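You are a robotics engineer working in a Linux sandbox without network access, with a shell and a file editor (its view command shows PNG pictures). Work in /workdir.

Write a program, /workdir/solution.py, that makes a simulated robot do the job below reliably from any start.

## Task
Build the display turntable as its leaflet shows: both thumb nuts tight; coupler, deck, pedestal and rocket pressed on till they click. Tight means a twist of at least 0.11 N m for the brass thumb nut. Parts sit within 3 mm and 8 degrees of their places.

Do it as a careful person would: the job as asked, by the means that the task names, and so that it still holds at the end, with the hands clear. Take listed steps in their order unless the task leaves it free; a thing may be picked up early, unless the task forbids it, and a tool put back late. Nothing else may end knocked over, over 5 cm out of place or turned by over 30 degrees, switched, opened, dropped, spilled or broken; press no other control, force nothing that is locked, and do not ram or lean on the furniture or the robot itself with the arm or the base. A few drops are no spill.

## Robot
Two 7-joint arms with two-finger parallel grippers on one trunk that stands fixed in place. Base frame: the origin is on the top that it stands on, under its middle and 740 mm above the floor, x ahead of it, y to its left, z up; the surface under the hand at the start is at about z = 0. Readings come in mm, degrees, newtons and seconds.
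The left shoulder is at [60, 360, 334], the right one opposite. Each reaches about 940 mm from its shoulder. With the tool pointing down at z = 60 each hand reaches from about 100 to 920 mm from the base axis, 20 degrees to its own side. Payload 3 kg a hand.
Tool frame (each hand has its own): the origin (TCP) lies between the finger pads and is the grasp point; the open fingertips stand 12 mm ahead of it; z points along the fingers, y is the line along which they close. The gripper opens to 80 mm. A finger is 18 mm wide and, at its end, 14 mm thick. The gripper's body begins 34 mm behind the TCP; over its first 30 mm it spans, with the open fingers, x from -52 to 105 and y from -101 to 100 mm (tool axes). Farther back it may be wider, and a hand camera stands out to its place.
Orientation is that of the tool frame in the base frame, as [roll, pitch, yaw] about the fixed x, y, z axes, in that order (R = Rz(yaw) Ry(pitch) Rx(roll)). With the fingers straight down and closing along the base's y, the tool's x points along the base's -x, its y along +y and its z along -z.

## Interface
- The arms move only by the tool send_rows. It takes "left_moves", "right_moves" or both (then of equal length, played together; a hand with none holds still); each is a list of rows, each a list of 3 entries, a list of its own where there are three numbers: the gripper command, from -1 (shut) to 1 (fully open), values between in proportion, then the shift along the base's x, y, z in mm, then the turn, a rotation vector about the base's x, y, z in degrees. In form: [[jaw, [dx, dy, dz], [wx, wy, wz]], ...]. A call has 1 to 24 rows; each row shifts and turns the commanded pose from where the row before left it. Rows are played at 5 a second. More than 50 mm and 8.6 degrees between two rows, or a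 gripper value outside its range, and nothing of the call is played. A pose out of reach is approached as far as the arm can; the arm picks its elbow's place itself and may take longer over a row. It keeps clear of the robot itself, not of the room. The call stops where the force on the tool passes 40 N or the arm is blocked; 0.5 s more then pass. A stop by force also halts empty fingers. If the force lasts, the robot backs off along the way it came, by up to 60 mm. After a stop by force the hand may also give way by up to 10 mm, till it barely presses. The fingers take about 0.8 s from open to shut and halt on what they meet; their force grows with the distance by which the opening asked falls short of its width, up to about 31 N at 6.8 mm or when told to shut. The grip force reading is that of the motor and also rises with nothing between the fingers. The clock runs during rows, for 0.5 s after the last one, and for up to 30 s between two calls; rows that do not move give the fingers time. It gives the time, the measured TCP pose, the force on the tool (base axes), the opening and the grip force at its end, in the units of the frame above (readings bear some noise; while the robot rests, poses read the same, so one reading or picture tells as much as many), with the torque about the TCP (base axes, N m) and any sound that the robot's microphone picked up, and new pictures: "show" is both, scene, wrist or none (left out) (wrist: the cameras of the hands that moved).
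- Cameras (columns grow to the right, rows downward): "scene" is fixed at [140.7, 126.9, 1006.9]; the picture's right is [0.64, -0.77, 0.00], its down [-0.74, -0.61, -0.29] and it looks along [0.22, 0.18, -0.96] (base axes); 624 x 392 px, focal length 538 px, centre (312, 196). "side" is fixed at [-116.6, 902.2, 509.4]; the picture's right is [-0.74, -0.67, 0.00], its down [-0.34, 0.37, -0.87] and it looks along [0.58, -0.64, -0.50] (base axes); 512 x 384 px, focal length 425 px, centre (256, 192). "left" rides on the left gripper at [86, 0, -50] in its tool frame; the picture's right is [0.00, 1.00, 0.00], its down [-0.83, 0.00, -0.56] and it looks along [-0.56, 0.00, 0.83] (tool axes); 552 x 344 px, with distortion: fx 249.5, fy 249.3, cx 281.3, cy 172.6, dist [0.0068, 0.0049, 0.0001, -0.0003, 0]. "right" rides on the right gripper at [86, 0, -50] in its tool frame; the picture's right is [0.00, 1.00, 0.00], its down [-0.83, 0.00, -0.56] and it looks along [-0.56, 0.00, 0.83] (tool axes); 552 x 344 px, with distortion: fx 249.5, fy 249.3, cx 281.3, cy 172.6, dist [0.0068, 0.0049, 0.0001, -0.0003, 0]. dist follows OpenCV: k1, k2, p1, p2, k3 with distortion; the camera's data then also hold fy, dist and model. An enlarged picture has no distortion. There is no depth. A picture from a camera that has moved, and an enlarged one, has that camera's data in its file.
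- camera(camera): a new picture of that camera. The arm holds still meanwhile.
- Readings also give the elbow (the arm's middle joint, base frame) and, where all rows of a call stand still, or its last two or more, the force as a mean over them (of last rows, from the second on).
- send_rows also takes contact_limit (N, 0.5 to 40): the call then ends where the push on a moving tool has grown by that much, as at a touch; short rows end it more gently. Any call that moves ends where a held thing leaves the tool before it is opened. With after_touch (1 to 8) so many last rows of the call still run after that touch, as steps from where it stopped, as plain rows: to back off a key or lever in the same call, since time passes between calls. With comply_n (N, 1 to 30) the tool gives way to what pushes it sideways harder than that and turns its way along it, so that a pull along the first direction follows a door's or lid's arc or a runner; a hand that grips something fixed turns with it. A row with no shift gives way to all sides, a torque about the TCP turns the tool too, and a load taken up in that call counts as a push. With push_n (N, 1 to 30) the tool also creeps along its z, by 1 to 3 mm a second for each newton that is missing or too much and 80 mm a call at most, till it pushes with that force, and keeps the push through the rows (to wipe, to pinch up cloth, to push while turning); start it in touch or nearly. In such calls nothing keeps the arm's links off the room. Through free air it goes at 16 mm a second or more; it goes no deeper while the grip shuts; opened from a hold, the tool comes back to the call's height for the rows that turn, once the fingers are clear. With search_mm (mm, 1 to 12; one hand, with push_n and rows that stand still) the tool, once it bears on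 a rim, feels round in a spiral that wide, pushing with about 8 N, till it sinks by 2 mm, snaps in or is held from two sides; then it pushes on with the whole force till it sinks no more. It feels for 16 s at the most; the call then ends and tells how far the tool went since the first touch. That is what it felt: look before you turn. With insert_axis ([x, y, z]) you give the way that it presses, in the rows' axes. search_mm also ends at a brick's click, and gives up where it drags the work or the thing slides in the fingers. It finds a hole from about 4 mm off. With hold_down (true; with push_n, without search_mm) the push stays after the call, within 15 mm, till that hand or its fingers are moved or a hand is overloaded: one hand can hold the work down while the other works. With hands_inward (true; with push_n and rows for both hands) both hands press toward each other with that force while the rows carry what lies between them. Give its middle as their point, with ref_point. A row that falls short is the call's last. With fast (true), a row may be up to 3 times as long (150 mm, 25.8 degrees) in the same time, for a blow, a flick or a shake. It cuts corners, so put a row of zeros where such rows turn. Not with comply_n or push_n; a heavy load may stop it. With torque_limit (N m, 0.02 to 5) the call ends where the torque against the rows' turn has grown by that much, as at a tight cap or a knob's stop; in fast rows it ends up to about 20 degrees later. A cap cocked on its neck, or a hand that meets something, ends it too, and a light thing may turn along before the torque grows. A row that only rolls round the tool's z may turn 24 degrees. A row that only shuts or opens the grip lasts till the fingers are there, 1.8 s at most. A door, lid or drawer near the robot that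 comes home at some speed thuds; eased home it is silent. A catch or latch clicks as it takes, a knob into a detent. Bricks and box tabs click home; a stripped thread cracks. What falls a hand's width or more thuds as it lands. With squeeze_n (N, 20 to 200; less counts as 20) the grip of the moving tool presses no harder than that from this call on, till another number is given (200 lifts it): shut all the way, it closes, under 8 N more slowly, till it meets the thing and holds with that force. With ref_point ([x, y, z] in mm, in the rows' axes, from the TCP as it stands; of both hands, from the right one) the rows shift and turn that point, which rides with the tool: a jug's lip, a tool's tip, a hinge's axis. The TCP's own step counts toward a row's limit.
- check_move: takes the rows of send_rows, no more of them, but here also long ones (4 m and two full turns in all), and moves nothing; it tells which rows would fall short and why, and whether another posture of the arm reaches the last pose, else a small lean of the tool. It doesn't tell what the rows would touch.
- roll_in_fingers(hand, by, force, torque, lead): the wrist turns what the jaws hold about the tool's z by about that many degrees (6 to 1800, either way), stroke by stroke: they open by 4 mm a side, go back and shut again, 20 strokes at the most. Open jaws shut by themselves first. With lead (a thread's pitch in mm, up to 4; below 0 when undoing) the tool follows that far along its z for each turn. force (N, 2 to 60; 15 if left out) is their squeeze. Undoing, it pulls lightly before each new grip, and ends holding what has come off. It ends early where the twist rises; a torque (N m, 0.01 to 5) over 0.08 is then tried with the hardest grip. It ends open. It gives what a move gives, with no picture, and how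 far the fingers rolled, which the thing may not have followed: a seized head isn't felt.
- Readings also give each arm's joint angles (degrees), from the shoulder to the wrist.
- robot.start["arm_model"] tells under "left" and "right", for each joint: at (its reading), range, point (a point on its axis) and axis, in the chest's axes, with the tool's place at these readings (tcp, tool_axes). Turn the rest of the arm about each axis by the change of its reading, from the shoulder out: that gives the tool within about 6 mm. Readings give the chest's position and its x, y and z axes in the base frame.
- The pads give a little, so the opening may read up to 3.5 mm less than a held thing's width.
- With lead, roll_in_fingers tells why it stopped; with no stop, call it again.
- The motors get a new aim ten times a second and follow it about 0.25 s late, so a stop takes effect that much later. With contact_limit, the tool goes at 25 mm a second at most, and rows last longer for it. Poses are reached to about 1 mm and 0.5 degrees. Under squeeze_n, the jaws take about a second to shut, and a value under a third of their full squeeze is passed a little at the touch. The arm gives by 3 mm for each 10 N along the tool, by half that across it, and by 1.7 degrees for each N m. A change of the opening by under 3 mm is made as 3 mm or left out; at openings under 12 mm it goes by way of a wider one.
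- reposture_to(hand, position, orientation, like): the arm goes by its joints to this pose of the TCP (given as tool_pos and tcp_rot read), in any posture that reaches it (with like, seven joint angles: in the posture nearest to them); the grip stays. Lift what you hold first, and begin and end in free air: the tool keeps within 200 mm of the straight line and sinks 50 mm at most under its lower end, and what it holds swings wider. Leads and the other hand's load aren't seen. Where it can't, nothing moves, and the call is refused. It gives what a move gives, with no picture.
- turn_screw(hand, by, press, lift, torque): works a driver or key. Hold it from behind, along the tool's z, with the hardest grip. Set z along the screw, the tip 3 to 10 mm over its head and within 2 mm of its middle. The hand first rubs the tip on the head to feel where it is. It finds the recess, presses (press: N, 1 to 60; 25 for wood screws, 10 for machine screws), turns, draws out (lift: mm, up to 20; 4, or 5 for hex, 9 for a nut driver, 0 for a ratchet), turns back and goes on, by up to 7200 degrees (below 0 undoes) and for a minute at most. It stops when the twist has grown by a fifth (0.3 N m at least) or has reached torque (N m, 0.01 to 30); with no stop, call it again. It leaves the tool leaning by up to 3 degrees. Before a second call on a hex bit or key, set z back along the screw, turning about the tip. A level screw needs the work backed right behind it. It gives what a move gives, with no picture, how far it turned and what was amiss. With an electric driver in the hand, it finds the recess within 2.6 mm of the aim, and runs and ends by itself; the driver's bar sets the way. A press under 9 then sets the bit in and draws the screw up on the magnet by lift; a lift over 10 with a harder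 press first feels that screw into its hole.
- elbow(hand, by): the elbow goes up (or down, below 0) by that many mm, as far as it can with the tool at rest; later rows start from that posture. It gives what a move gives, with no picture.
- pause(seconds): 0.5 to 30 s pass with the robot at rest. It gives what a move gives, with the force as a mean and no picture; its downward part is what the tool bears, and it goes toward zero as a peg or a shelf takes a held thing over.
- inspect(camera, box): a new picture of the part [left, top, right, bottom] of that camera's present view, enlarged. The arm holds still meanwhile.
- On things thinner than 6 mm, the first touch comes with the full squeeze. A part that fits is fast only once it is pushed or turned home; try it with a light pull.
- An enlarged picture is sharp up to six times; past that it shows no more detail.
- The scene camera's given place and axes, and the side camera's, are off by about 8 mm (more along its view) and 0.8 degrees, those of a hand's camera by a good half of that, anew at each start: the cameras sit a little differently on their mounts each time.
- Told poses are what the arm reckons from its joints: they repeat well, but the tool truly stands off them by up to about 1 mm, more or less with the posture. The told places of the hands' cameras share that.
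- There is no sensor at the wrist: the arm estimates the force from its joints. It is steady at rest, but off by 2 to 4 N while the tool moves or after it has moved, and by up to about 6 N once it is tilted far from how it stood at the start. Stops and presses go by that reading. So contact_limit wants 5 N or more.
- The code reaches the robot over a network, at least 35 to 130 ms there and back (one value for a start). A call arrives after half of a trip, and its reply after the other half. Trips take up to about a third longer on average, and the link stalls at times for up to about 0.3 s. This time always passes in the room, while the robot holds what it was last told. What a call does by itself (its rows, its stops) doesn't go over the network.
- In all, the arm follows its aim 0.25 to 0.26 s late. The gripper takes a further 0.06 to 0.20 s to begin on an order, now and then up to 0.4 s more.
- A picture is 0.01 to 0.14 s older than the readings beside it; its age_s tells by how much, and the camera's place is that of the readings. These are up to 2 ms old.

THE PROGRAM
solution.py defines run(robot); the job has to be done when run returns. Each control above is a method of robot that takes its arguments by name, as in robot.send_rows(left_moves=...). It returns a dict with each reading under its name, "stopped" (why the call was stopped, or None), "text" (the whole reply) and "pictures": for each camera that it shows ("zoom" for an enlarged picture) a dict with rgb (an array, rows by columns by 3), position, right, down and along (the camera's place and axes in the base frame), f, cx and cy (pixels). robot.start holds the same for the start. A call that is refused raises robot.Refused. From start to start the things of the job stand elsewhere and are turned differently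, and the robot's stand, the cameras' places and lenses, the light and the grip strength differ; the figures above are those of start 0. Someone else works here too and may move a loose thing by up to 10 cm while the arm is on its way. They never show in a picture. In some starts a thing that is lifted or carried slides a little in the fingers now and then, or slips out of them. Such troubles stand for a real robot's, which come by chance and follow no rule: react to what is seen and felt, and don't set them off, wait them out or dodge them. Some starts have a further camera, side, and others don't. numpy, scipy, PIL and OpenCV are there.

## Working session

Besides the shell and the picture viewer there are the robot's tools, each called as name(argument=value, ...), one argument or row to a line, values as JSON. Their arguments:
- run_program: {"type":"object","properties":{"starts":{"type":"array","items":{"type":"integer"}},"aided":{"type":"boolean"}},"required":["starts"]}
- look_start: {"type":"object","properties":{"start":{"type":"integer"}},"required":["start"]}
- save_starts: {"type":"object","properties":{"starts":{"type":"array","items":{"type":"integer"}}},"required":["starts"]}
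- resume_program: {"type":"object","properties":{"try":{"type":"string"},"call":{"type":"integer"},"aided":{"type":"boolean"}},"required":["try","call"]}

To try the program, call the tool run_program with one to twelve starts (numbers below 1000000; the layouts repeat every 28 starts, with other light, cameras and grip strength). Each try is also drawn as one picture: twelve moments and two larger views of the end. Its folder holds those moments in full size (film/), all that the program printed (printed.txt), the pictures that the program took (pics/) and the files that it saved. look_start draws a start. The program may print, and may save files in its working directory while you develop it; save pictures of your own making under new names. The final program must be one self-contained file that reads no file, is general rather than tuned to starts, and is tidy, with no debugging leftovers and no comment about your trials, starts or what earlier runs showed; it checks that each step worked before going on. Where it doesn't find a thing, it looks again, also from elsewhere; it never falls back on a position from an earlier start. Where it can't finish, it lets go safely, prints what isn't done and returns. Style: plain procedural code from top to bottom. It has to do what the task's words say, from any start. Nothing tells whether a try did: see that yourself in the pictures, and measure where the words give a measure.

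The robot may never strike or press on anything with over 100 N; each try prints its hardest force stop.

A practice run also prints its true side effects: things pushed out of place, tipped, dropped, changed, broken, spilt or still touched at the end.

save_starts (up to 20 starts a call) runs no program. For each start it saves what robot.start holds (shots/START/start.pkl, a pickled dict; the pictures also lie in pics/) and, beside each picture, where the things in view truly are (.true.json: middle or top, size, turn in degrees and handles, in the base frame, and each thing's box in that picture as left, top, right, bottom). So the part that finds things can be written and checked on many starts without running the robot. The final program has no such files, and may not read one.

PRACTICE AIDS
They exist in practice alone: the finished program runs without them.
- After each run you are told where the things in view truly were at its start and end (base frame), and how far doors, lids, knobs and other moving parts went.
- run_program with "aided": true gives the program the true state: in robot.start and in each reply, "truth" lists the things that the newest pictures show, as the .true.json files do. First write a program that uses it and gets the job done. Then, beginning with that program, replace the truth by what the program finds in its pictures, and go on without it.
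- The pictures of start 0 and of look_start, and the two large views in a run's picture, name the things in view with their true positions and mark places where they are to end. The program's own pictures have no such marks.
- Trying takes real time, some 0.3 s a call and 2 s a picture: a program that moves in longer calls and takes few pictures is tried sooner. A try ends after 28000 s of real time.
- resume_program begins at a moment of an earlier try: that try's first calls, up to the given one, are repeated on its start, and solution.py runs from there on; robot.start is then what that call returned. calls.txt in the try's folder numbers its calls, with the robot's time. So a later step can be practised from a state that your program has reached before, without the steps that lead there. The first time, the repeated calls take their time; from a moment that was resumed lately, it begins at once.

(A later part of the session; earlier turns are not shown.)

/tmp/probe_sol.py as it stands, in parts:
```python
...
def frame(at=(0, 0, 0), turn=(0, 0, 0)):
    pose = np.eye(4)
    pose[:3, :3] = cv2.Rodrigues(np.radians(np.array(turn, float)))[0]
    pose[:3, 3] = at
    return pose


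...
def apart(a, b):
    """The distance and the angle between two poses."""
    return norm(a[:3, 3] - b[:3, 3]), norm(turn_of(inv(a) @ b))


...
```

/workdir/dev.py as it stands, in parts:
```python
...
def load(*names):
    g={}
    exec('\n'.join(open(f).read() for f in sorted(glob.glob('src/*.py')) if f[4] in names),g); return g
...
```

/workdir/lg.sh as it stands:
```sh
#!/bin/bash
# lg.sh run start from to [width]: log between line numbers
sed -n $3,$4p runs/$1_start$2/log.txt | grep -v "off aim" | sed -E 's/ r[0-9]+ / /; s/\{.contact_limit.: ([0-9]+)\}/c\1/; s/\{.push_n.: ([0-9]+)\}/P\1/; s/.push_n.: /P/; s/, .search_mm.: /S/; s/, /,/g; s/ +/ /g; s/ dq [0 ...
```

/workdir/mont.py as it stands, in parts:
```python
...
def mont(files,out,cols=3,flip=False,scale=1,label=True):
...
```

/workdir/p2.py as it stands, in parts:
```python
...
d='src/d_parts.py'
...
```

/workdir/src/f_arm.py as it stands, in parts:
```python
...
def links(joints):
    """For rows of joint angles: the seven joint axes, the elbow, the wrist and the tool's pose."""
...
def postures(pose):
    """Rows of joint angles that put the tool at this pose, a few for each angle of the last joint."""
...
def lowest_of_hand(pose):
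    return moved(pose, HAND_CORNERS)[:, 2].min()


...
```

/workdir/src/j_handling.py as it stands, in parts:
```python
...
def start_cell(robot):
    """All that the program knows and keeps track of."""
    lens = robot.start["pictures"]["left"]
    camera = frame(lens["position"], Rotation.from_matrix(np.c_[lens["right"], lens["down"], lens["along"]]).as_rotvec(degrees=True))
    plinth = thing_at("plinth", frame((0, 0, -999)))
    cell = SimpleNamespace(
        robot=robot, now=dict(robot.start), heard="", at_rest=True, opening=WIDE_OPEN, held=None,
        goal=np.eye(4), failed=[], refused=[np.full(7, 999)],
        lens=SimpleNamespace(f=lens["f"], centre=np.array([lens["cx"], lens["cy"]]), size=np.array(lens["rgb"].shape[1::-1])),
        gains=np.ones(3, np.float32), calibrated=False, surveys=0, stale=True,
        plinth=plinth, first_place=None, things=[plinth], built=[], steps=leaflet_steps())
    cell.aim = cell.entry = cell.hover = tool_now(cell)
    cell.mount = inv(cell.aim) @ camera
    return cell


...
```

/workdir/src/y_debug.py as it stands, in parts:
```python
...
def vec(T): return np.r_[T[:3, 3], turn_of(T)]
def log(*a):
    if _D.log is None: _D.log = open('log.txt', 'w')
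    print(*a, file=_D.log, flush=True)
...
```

```bash
cd /workdir; cat t15.py; ./lg.sh 043 126 196 206 200; echo ...;  ./lg.sh 043 126 278 293 200; echo ...; ./lg.sh 043 126 650 663 200
```

```text
import json,os
from dev import *
globals().update(load(*'abcdefg'))
def layout(s):
    th={}
    for f in sorted(glob.glob(f'shots/{s}/pics/*.true.json')):
        for t in json.load(open(f))['things']: th[(t['name'],tuple(t['centre']))]=t
    out=[]
    for t in th.values():
        k=t['name'].split()[-1]
        if k not in SHAPES: continue
        if k=='leaflet': T=frame((*t['centre'][:2],0),(0,0,t['yaw']))
        else:
            T=frame(t['centre'],(0,0,t['yaw']))@frame(turn=(0,t['tilt'],0))@spin(45 if t['tilt']==95 else 0)@frame(-np.array([11 if k=='motor' else 0,0,t['size'][2]/2]))
            T=settled(SHAPES[k],T,7.8 if k=='spacer' and t['centre'][2]>15 else 0)
        out.append(thing_at(k,T))
    P=[t for t in out if t.name=='plinth'][0]
    if not any(t.name=='leaflet' for t in out): out.append(thing_at('leaflet',frame({1:(630,427,0),9:(582,393,0)}.get(s,(634,round((P.pose[1,3]-20)/50)*50+20,0)),(0,0,-90))))
    return out,P
def pitch(T): return np.degrees(np.arctan2(T[2,0],-T[2,2]))
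if __name__=='__main__':
  for s in map(int,sys.argv[1:]):
    things,P=layout(s); L=[t for t in things if t.name=='leaflet'][0]; t0=time.time()
    wood=np.float32((GROUND[...,1]<L.pose[1,3]+315)&(GROUND[...,0]<L.pose[0,3]-96)&(GROUND[...,1]>L.pose[1,3]-380)&(GROUND[...,0]>60))
    cell=SimpleNamespace(things=things,plinth=P,ground=wood>0,failed=[],refused=[np.full(7,999)],now={'left_joint angles':[0,0,0,120,0,60,0]}); out=[]
    for name,seat in [(q.name,q.seat) for q in leaflet_steps() if not q.turns]:
        c=[t for t in things if t.name==name]
        if not c: out.append(name[:3]+':absent'); continue
        th=c[0]; msg=name[:3]
        for k in range(4):
            g=plan_grasp(cell,th,seat)
            if not g: msg+=f':NOGRASP@{th.pose[0,3]:.0f},{th.pose[1,3]:.0f}'; break
            hold=hold_at(g.pose,g.grip,th); msg+=(f"<{g.grip.opening-g.grip.width:.0f},{g.grip.stance.aside,g.grip.stance.skew,g.grip.stance.short}>" if abs(g.grip.opening-g.grip.width-9)>.1 else ""); msg+=f":{g.cost:.0f}"+(f"p{pitch(g.pose):.0f}" if abs(pitch(g.pose))>1 else '')+('f' if abs(g.joints[4])>90 else '')
            if g.direct:
                m=plan_mount(cell,surroundings(cell,th),name,seat,hold,g.grip.release); seat=m.seat; msg+=(f'>f{m.cost:.0f}' if abs(m.joints[4])>90 else '')+(f">p{pitch(m.pose):.0f}" if abs(pitch(m.pose))>1 else ''); break
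            d=plan_set_down(cell,th,hold,g.grip.release,seat)
            if not d: msg+=':NOSPOT'; break
            msg+=f"(S p{pitch(d.pose):.0f} l{lean_of(d.pose@hold):.0f})"; th.pose=d.result
        th.pose=P.pose@seat; things.remove(th)
        if name=='nut':
            w=plan_strokes(cell,raised(th.pose,NUT_TIGHT-NUT_LOOSE)); msg+=f"[{w.sweep} c{w.cost:.0f}{'f'*int(abs(w.joints[4])>90)}]" if w else '[NOSWEEP]'; seat=raised(seat,NUT_TIGHT-NUT_LOOSE)
        P.shape=joined([(P.shape,np.eye(4)),(th.shape,seat)]); out.append(msg)
    print(s,f"{time.time()-t0:.0f}s r{norm(P.pose[:2,3]-SHOULDER[:2]):.0f}",*out,flush=True)
 #147 t213.4 send1 [454.2,199.3,16.2] [D,0.1,-164.8] F[0.4,-0.1,3.0] w16.8 
 #148 t214.7 send3 [454.2,199.5,31.8] [D,0.1,-164.8] F[-0.4,-0.8,-2.1] w16.8 
 #149 t215.9 send3 [453.7,199.7,86.1] [D,0.0,-164.9] F[-0.7,-0.4,0.3] w16.8 
 #150 t217.5 send5 [454.0,199.7,175.6] [D,0.1,-164.8] F[-1.7,-0.2,-0.9] w16.8 
mount [323.49 104.82 67.82 21.11 178.76 -0. ] [43. -14. 1. 162. 0. 33. 30.] 5
 #151 t219.4 repo0 [385.6,138.3,176.5] [D,0.2,178.9] F[0.0,2.1,0.4] w0.0 dq 11 dp [62.11 33.48 1.5 ] heard: thud; stopped the held thing left the tool
TROUBLE the nut has slipped out of the fingers
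===== nut False 219.4
...
 #217 t372.0 send1 [321.6,315.8,16.6] [D,20.0,179.0] F[-0.6,-1.2,2.2] w16.6 
 #218 t373.2 send3 [321.2,315.6,32.2] [D,20.0,179.0] F[-2.5,-0.3,-0.7] w16.6 
 #219 t374.4 send3 [321.8,316.1,86.7] [D,20.0,179.0] F[-0.3,0.6,-1.8] w16.6 
 #220 t376.1 send5 [321.9,315.5,175.1] [D,20.2,179.9] F[-1.2,-0.4,-1.8] w16.6 
hold nut [-0.49 0.05 1.9 -0.02 0.77 0.29] 0.61
set down [427.41 369.9 18.63 102.12 -91.95 49.51] [-17. -3. -4. 153. 57. 64. 32.] True
refused [-17. -20. 22. 162. -160. -17. -194.] [-17. -3. -4. 153. 57. 64. 32.] 4 reposture_to was refused: it found no way there; nothing moved
refused [-17. -20. 22. 162. -160. -17. -194.] [-17. -11. 9. 157. -52. 24. -81.] 3 reposture_to was refused: it found no way there; nothing moved
refused [-17. -20. 22. 162. -160. -17. -194.] [-17. -15. 15. 160. -106. 3. -137.] 2 reposture_to was refused: it found no way there; nothing moved
 #223 t380.8 repo0 [390.6,289.0,186.5] [-152.8,15.2,-118.1] F[-1.5,0.4,0] w16.6 
 #224 t383.1 repo0 [449.8,309.8,203.7] [-144.8,-7.7,-67.9] F[-0.1,0.1,0] w0.0 heard: thud; stopped the held thing left the tool
TROUBLE the nut has slipped out of the fingers
===== nut False 383.1
...
close 0.69 nut [433.58 235.15 9.02] lean 90 yaw -23 sure 0.60 T[433.0,236.0,9.0] y66.0 t90 d1.0
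 #505 t1065.1 send1 [436.0,234.4,86.5] [D,-10.0,-24.2] F[-0.3,0.4,2.0] w26.7 
 #506 t1066.3 send2 [438.6,233.2,56.7] [D,-9.8,-22.4] F[-2.4,0.1,0.1] w26.7 
 #507 t1068.8 send9c9 [439.0,233.1,16.4] [D,-9.8,-22.4] F[-1.8,-0.3,0.5] w26.7 
 #508 t1069.8 send1 [439.1,233.2,16.3] [D,-9.8,-22.4] F[-1.3,-0.4,0.9] w16.8 
 #509 t1071.0 send3 [438.7,233.0,32.6] [D,-9.8,-22.4] F[0.5,0.4,-0.9] w16.8 
 #510 t1072.2 send3 [437.9,233.5,86.6] [D,-9.8,-22.4] F[-0.8,-0.2,0.3] w16.8 
 #511 t1073.8 send5 [436.6,233.7,159.9] [D,-10.2,-23.9] F[-3.3,0.7,-1.1] w0.0 heard: thud; stopped in row 5 the held thing left the tool
TROUBLE the nut has slipped out of the fingers
===== nut False 1073.8
```

```bash
cd /workdir; sed -n '520,537p' runs/043_start126/calls.txt | cut -c1-330; ./lg.sh 043 130 945 966 200
```

```text
520 1087.3 s pause
521 1087.4 s inspect
522 1087.5 s inspect
523 1089.5 s reposture_to
524 1090.6 s pause
525 1090.7 s inspect
526 1090.9 s inspect
527 1093.0 s reposture_to
528 1094.1 s pause
529 1094.2 s inspect
530 1094.4 s inspect
531 1102.4 s reposture_to
532 1103.5 s pause
533 1103.7 s inspect
534 1103.8 s inspect
535 1136.3 s reposture_to
536 1139.3 s reposture_to
 #744 t1122.2 send1 [290.6,121.5,92.3] [D,0.5,-168.4] F[-0.1,0.4,-0.2] w9.0 
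 #745 t1123.5 send13c7 [290.5,121.5,90.7] [D,0.4,-168.4] F[-0.9,1.3,1.5] w9.0 stopped in row 4 TOUCH
gap 8.8 of 8 peck 2
 #746 t1124.2 send1 [290.4,121.5,95.6] [D,0.4,-168.4] F[-0.5,1.2,-0.1] w9.0 
 #747 t1125.0 send1 [290.6,122.3,92.9] [D,0.5,-168.4] F[-0.2,1.0,-0.1] w9.0 
 #748 t1128.1 send13c7 [289.8,121.5,82.7] [D,0.5,-168.4] F[-3.8,2.2,7.0] w9.0 stopped in row 13 TOUCH
gap 0.8 of 8 peck 3
 #749 t1129.4 send4P8 [290.6,121.6,83.8] [D,0.5,-168.4] F[0.7,-0.1,0.2] w9.0 
gap at 8 1.9 
 #750 t1130.4 send4P14 [290.1,121.7,81.0] [D,0.5,-168.4] F[0.3,1.1,2.1] w9.0 heard: snap;  stopped in row 3 the force on the tool passed its limit at 55 N (the readings are from after the stop)
gap at 14 -0.9 snap
 #751 t1131.8 send1 [290.1,121.9,81.0] [D,0.5,-168.4] F[0.5,1.3,1.1] w16.8 
 #752 t1132.9 send3 [290.3,121.8,96.6] [D,0.4,-168.3] F[0.0,0.7,-1.2] w17.1 
 #753 t1134.1 send3 [290.2,121.7,150.7] [D,0.5,-168.4] F[-0.6,0.4,0.5] w17.1 
```

```bash
cd /workdir; export OMP_NUM_THREADS=1 OPENBLAS_NUM_THREADS=1; grep "#531" runs/043_start126/log.txt | cut -c1-150; cat > t32.py <<'E'
from t26 import *
import re
l=[x for x in open('runs/043_start126/log.txt') if '#531 ' in x][0]
p,r=[eval(x) for x in re.findall(r'\[[^\]]*\]',l)[:2]]
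T=frame(p,Rotation.from_euler('xyz',r,degrees=True).as_rotvec(degrees=True))
Q=postures(T); Q=Q[abs(Q[:,2])<25]; 
goal=np.array([132., 39.,-99.,155., 36., 43., 76.])
stop=frame([270.2,149.7,89.8],Rotation.from_euler('xyz',[163.3,-20.7,-140.1],degrees=True).as_rotvec(degrees=True))
for q in Q:
    P=np.linspace(q,goal,200); Ts=links(P)[3]; d=[apart(t,stop) for t in Ts]; k=np.argmin([a+b for a,b in d])
    print(q.round(),k,np.round(d[k],1),abs(P[k]-goal).max().round(), Ts[:,2,3].min().round())
q=Q[abs(Q[:,2]).argmin()]
for t in links(np.linspace(q,goal,12))[3]: print(vec(t)[:3].round(), lowest_of_hand(t).round())
E
python t32.py
```

```text
  #531 t1102.4 r2932 repo0 [256.9, 115.5, 211.1] [-180.0, -10.1, -179.8] F[0.0, -1.5, 0.2] w79.6 g0.1 dq 0 dp [ 0.19 -0.13 -0.16] 
[ 26. -29.  23. 164.  23.  53.  31.] 98 [30.3  6.4] 62.0 57.0
[ 35. -28.  15. 164.  18.  51.  35.] 93 [28.3  5.8] 60.0 60.0
[ 43. -27.   5. 164.  13.  50.  39.] 89 [26.  6.] 58.0 63.0
[ 51. -27.  -4. 164.   8.  50.  43.] 86 [23.8  6.8] 54.0 66.0
[ 59. -28. -12. 164.   2.  49.  47.] 84 [22.2  7.8] 50.0 71.0
[ 67. -29. -21. 164.  -3.  49.  51.] 82 [21.4  8.9] 46.0 75.0
[257. 115. 211.] 198.0
[248. 115. 184.] 169.0
[242. 119. 156.] 138.0
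[240. 130. 129.] 108.0
[242. 145. 104.] 80.0
[251. 164.  84.] 57.0
[268. 185.  70.] 43.0
[291. 206.  67.] 40.0
[320. 223.  74.] 49.0
[354. 233.  94.] 71.0
[389. 236. 127.] 108.0
[420. 229. 174.] 160.0
```

```bash
cd /workdir; grep -n "=====\|TROUBLE\|^plan\|^set down\|^close\|refused\|^hold\|^shove\|^stock\|new post\|new rack" runs/043_start134/log.txt | cut -c1-200 | tail -42 | sed 's/  */ /g'; ls runs/043_start134 | grep -v dbg_; ls runs/043_start134/pics | tail -30 | head -30 | tr '\n' ' '
```

```text
1002:stock ['coupler:0.66', 'deck:0.76', 'leaflet:1.00', 'pedestal:0.61', 'plinth:1.00', 'rack:0.71', 'rocket:0.67']
1011:new rack [388.8 374.79 6.7 ] lean 0 yaw 90 sure 0.71 T[390.0, 375.0, 7.0] y-90.0 t0 d1.2
1015:stock ['coupler:0.62', 'deck:0.74', 'leaflet:1.00', 'pedestal:0.69', 'plinth:1.00', 'rack:0.71', 'rocket:0.67']
1025:new rack [391.05 374.79 6.7 ] lean 0 yaw 88 sure 0.44 T[390.0, 375.0, 7.0] y-90.0 t0 d1.1
1029:stock ['coupler:0.67', 'deck:0.80', 'leaflet:1.00', 'pedestal:0.54', 'plinth:1.00', 'rack:0.44', 'rocket:0.63']
1039:new rack [389.35 375.28 6.7 ] lean 0 yaw -270 sure 0.68 T[390.0, 375.0, 7.0] y-90.0 t0 d0.7
1043:stock ['coupler:0.62', 'deck:0.74', 'leaflet:1.00', 'pedestal:0.59', 'plinth:1.00', 'rack:0.68', 'rocket:0.70']
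1044:TROUBLE no post is to be seen where the hand could take it
1045:===== post False 1780.7
1053:new rack [388.74 374.8 6.7 ] lean 0 yaw -270 sure 0.71 T[390.0, 375.0, 7.0] y-90.0 t0 d1.3
1058:stock ['coupler:0.60', 'deck:0.70', 'leaflet:1.00', 'pedestal:0.69', 'plinth:1.00', 'rack:0.71', 'rocket:0.66']
1068:new rack [389.69 375.13 6.7 ] lean 0 yaw -270 sure 0.59 T[390.0, 375.0, 7.0] y-90.0 t0 d0.3
1072:stock ['coupler:0.64', 'deck:0.75', 'leaflet:1.00', 'pedestal:0.53', 'plinth:1.00', 'rack:0.59', 'rocket:0.61']
1082:new rack [389.03 375.24 6.7 ] lean 0 yaw 90 sure 0.68 T[390.0, 375.0, 7.0] y-90.0 t0 d1.0
1086:stock ['coupler:0.64', 'deck:0.72', 'leaflet:1.00', 'pedestal:0.62', 'plinth:1.00', 'rack:0.68', 'rocket:0.68']
1094:new rack [389.39 374.54 6.7 ] lean 0 yaw -270 sure 0.69 T[390.0, 375.0, 7.0] y-90.0 t0 d0.8
1099:stock ['coupler:0.64', 'deck:0.65', 'leaflet:1.00', 'pedestal:0.66', 'plinth:1.00', 'rack:0.69', 'rocket:0.67']
1100:TROUBLE no post is to be seen where the hand could take it
1101:===== post False 1948.7
1111:new rack [389.22 374.72 6.7 ] lean 0 yaw -270 sure 0.61 T[390.0, 375.0, 7.0] y-90.0 t0 d0.8
1115:stock ['coupler:0.66', 'deck:0.80', 'leaflet:1.00', 'pedestal:0.54', 'plinth:1.00', 'rack:0.61', 'rocket:0.61']
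1124:new rack [389.24 375.08 6.7 ] lean 0 yaw -270 sure 0.73 T[390.0, 375.0, 7.0] y-90.0 t0 d0.8
1129:stock ['coupler:0.66', 'deck:0.71', 'leaflet:1.00', 'pedestal:0.58', 'plinth:1.00', 'rack:0.73', 'rocket:0.67']
1137:new rack [389.27 374.85 6.7 ] lean 0 yaw 90 sure 0.69 T[390.0, 375.0, 7.0] y-90.0 t0 d0.7
1142:stock ['coupler:0.66', 'deck:0.63', 'leaflet:1.00', 'pedestal:0.65', 'plinth:1.00', 'rack:0.69', 'rocket:0.63']
1152:new rack [391.39 374.6 6.7 ] lean 0 yaw 88 sure 0.40 T[390.0, 375.0, 7.0] y-90.0 t0 d1.4
1156:new post [550.59 179.6 20.51] lean 0 yaw -231 sure 0.21 T[418.0, 144.0, 48.0] y45.0 t0 d137.3
1157:stock ['coupler:0.65', 'deck:0.73', 'leaflet:1.00', 'pedestal:0.51', 'plinth:1.00', 'post:0.21', 'rack:0.40', 'rocket:0.59']
1158:plan None post [550.59 179.6 20.51] lean 0 yaw -231 sure 0.21 
1159:TROUBLE no post is to be seen where the hand could take it
1160:===== post False 2130.6
1170:new rack [389.62 374.73 6.7 ] lean 0 yaw -270 sure 0.70 T[390.0, 375.0, 7.0] y-90.0 t0 d0.5
1174:stock ['coupler:0.63', 'deck:0.72', 'leaflet:1.00', 'pedestal:0.63', 'plinth:1.00', 'rack:0.70', 'rocket:0.69']
1183:new rack [389.15 374.42 6.7 ] lean 0 yaw 90 sure 0.65 T[390.0, 375.0, 7.0] y-90.0 t0 d1.0
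1187:stock ['coupler:0.59', 'deck:0.66', 'leaflet:1.00', 'pedestal:0.68', 'plinth:1.00', 'rack:0.65', 'rocket:0.66']
1197:new rack [389.51 374.72 6.7 ] lean 0 yaw -270 sure 0.62 T[390.0, 375.0, 7.0] y-90.0 t0 d0.6
1201:stock ['coupler:0.66', 'deck:0.74', 'leaflet:1.00', 'pedestal:0.53', 'plinth:1.00', 'rack:0.62', 'rocket:0.59']
1210:new rack [389.31 374.81 6.7 ] lean 0 yaw -270 sure 0.76 T[390.0, 375.0, 7.0] y-90.0 t0 d0.7
1215:new post [678.52 4.48 10. ] lean 90 yaw -64 sure 0.22 T[418.0, 144.0, 48.0] y45.0 t0 d295.5
1216:stock ['coupler:0.64', 'deck:0.73', 'leaflet:1.00', 'pedestal:0.61', 'plinth:1.00', 'post:0.22', 'rack:0.76', 'rocket:0.69']
1217:plan None post [678.52 4.48 10. ] lean 90 yaw -64 sure 0.22 
1218:TROUBLE no post is to be seen where the hand could take it
calls.txt
film
film.png
log.txt
pics
printed.txt
solution.py
970_zoom.json 970_zoom.png 974_zoom.json 974_zoom.png 975_zoom.json 975_zoom.png 978_zoom.json 978_zoom.png 979_zoom.json 979_zoom.png 982_zoom.json 982_zoom.png 983_zoom.json 983_zoom.png 986_zoom.json 986_zoom.png 987_zoom.json 987_zoom.png 990_zoom.json 990_zoom.png 991_zoom.json 991_zoom.png 994_zoom.json 994_zoom.png 995_zoom.json 995_zoom.png 998_zoom.json 998_zoom.png 999_zoom.json 999_zoom.png 
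```

```bash
cd /workdir; n=$(grep -n "slipped" runs/043_start134/log.txt | head -1 | cut -d: -f1); ./lg.sh 043 134 $((n-22)) $((n+2)) 190; grep -n "slipped" runs/043_start134/log.txt; ls runs/043_start134/pics | grep png | sort -n | tail -14 | tr '\n' ' '; cat mont.py
```

```text
===== post False 985.1
 #575 t987.0 send3 [385.5,239.3,175.9] [D,0.1,135.1] F[0.1,-0.2,-0.7] w80.0 
plan (45,True,([453.51, 367.47, 19. ,-108.85, 143.36, 0. ]),([-3.,-10., 2.,157., 1., 33., 73.])) post [453.51 367.47 20.51] lean 0 yaw -196 sure 0.49 
 #576 t991.6 repo0 [453.5,367.4,175.5] [D,0.1,-105.6] F[0.4,-0.4,-0.3] w80.0 
 #577 t992.8 send3 [453.6,367.5,88.8] [D,0.1,-105.6] F[1.1,0.6,-0.6] w80.0 
close 0.90 post [453.61 367.51 20.51] lean 0 yaw -195 sure 0.61 T[454.0,369.0,21.0] y165.0 t0 d1.5
 #581 t997.5 send1 [453.2,367.2,88.7] [D,0.1,-105.6] F[0.9,0.6,-0.4] w28.7 
 #582 t998.5 send2 [453.7,367.0,58.8] [D,0.1,-105.0] F[0.7,0.0,-0.9] w28.7 
 #583 t1000.9 send9c9 [453.9,367.8,19.1] [D,0.1,-105.1] F[0.5,0.4,0.1] w28.7 
 #584 t1002.1 send1 [453.8,367.8,19.1] [D,0.1,-105.1] F[0.4,0.3,0.2] w19.7 
 #585 t1003.3 send3 [453.8,367.5,35.4] [D,0.1,-105.1] F[-0.3,0.5,-0.4] w19.7 
 #586 t1004.5 send3 [452.8,367.6,88.8] [D,0.1,-105.0] F[1.0,-0.5,0.0] w19.7 
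 #587 t1006.1 send5 [453.8,367.2,175.3] [D,0.2,-105.6] F[0.9,-0.1,-0.4] w19.7 
mount [289.65 238.65 45.32 -166.53 68.33 0. ] [-22. 12. 57. 152. 153. -24. 15.] 40
 #588 t1007.6 repo0 [468.4,330.4,161.8] [-176.7,-3.6,-98.8] F[0.9,0.6,0] w0.0 dq 70 dp [26.94 17.21 50] heard: thud; stopped the held thing left the tool
TROUBLE the post has slipped out of the fingers
===== post False 1007.6
 #589 t1009.1 send1 [468.2,330.9,162.2] [-176.7,-3.6,-98.8] F[0.9,0.6,0] w8.1 
728:TROUBLE the post has slipped out of the fingers
1275_zoom.png 1276_zoom.png 1279_zoom.png 1280_zoom.png 1284_zoom.png 1285_zoom.png 1288_zoom.png 1289_zoom.png 1292_zoom.png 1293_zoom.png 1297_zoom.png 1298_zoom.png 1301_zoom.png 1302_zoom.png import cv2,sys,numpy as np,glob
def mont(files,out,cols=3,flip=False,scale=1,label=True):
    ims=[]
    for f in files:
        im=cv2.imread(f) if isinstance(f,str) else f
        if flip: im=im[::-1,::-1].copy()
        if scale!=1: im=cv2.resize(im,None,fx=scale,fy=scale,interpolation=cv2.INTER_CUBIC if scale>1 else cv2.INTER_AREA)
        if label and isinstance(f,str): cv2.putText(im,f.split('/')[-1][:-4],(3,14),0,0.45,(0,0,255),1)
        ims.append(im)
    H=max(i.shape[0] for i in ims); W=max(i.shape[1] for i in ims)
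    rows=(len(ims)+cols-1)//cols
    M=np.zeros((rows*H,cols*W,3),np.uint8)
    for k,im in enumerate(ims): M[k//cols*H:k//cols*H+im.shape[0],k%cols*W:k%cols*W+im.shape[1]]=im
    cv2.imwrite(out,M)
if __name__=='__main__':
    a=sys.argv[1:]; flip='-f' in a; a=[x for x in a if x!='-f']
    sc=1
    if '-s' in a: i=a.index('-s'); sc=float(a[i+1]); a=a[:i]+a[i+2:]
    mont(a[2:],a[0],int(a[1]),flip,sc)
```

```bash
cd /workdir; export OMP_NUM_THREADS=1; cat > v1.py <<'E'
import json,glob,sys,cv2,numpy as np
from mont import mont
run,P,lo,hi,half=sys.argv[1],np.array(eval(sys.argv[2])),int(sys.argv[3]),int(sys.argv[4]),float(sys.argv[5])
out=[]
for f in sorted(glob.glob(f'runs/{run}/pics/*_zoom.json'),key=lambda f:int(f.split('/')[-1].split('_')[0])):
    n=int(f.split('/')[-1].split('_')[0])
    if not lo<=n<=hi: continue
    j=json.load(open(f)); im=cv2.imread(f[:-4]+'png'); d=P-np.array(j['position']); z=d@j['along']
    u,v=j['cx']+j['f']*(d@j['right'])/z,j['cy']+j['f']*(d@j['down'])/z; r=int(half*j['f']/z)
    if 20<u<im.shape[1]-20 and 20<v<im.shape[0]-20:
        c=cv2.warpAffine(im,np.float32([[1,0,r-u],[0,1,r-v]]),(2*r,2*r)); c=cv2.resize(c,(300,300),interpolation=cv2.INTER_CUBIC); cv2.putText(c,str(n),(3,14),0,0.5,(0,0,255),1); out.append(c)
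mont(out[:8],'v/a.png',4,label=False); print(len(out))
E
python v1.py 043_start134 "(400,348,15)" 1230 1302 60
```

```text
14
```

View /workdir/v/a.png

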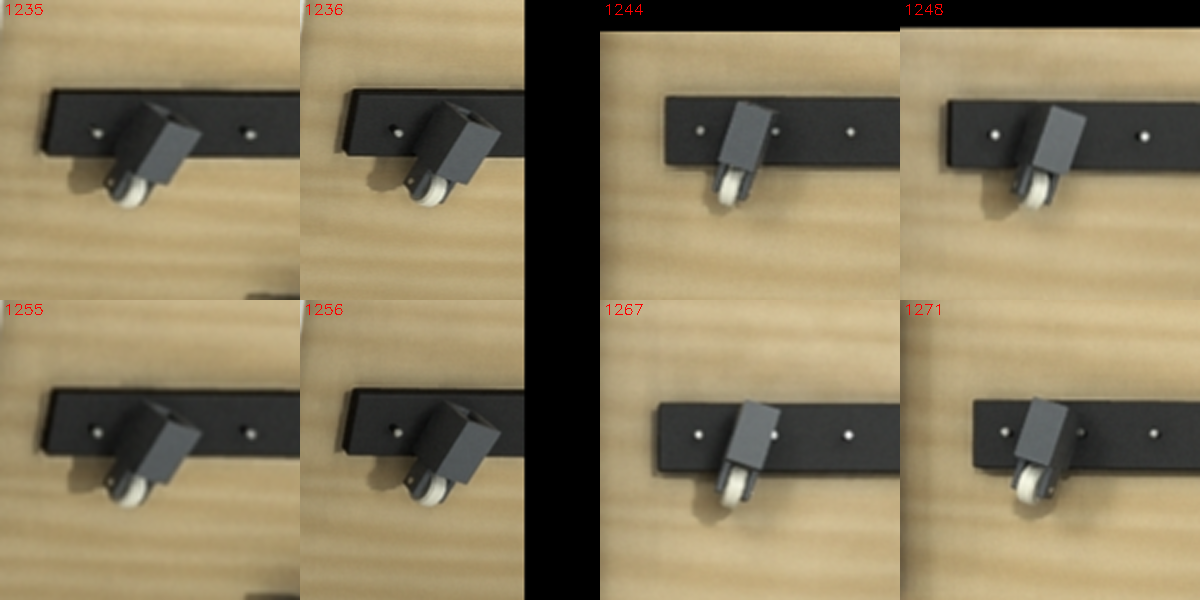

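```bash
cd /workdir; for d in runs/039_* runs/040_* runs/043_*; do grep -B1 "has slipped" $d/log.txt | grep "#" | sed -E 's/^ *(#[0-9]+) (t[0-9.]+) r[0-9]+ ([a-z0-9]+)[^[]*(\[[^]]*\]).*w([0-9.]+) .*/\1 \2 \3 \4/' > /tmp/x; grep "has slipped" $d/log.txt | awk '{print $3}' | paste - /tmp/x | sed "s|^|${d#runs/} |"; done; for d in runs/040_* runs/043_*; do echo -n "${d#runs/*_start}:$(grep -c '^hold' $d/log.txt) "; done
```

```text
039_start69 10.	#280 t417.6 repo0 [440.4, 167.4, 220.4]
039_start69 nut	
039_start84 32.	#663 t1223.7 repo0 [442.4, 81.1, 186.5]
039_start84 rocket	
040_start120 spacer	#80 t117.5 repo0 [403.6, 196.2, 225.7]
040_start122 post	#460 t819.1 send3 [352.1, 377.1, 89.4]
040_start122 post	
043_start124 post	#542 t982.6 repo0 [345.2, 635.3, 150.2]
043_start126 nut	#151 t219.4 repo0 [385.6, 138.3, 176.5]
043_start126 nut	#224 t383.1 repo0 [449.8, 309.8, 203.7]
043_start126 nut	#511 t1073.8 send5 [436.6, 233.7, 159.9]
043_start128 rocket	#915 t1495.9 repo0 [433.8, -50.0, 173.7]
043_start134 post	#588 t1007.6 repo0 [468.4, 330.4, 161.8]
112:28 113:9 114:10 115:5 116:28 117:28 118:28 119:27 120:14 121:11 122:33 123:30 124:28 125:31 126:17 127:7 128:34 129:29 130:34 131:31 132:32 133:30 134:21 135:31 
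```

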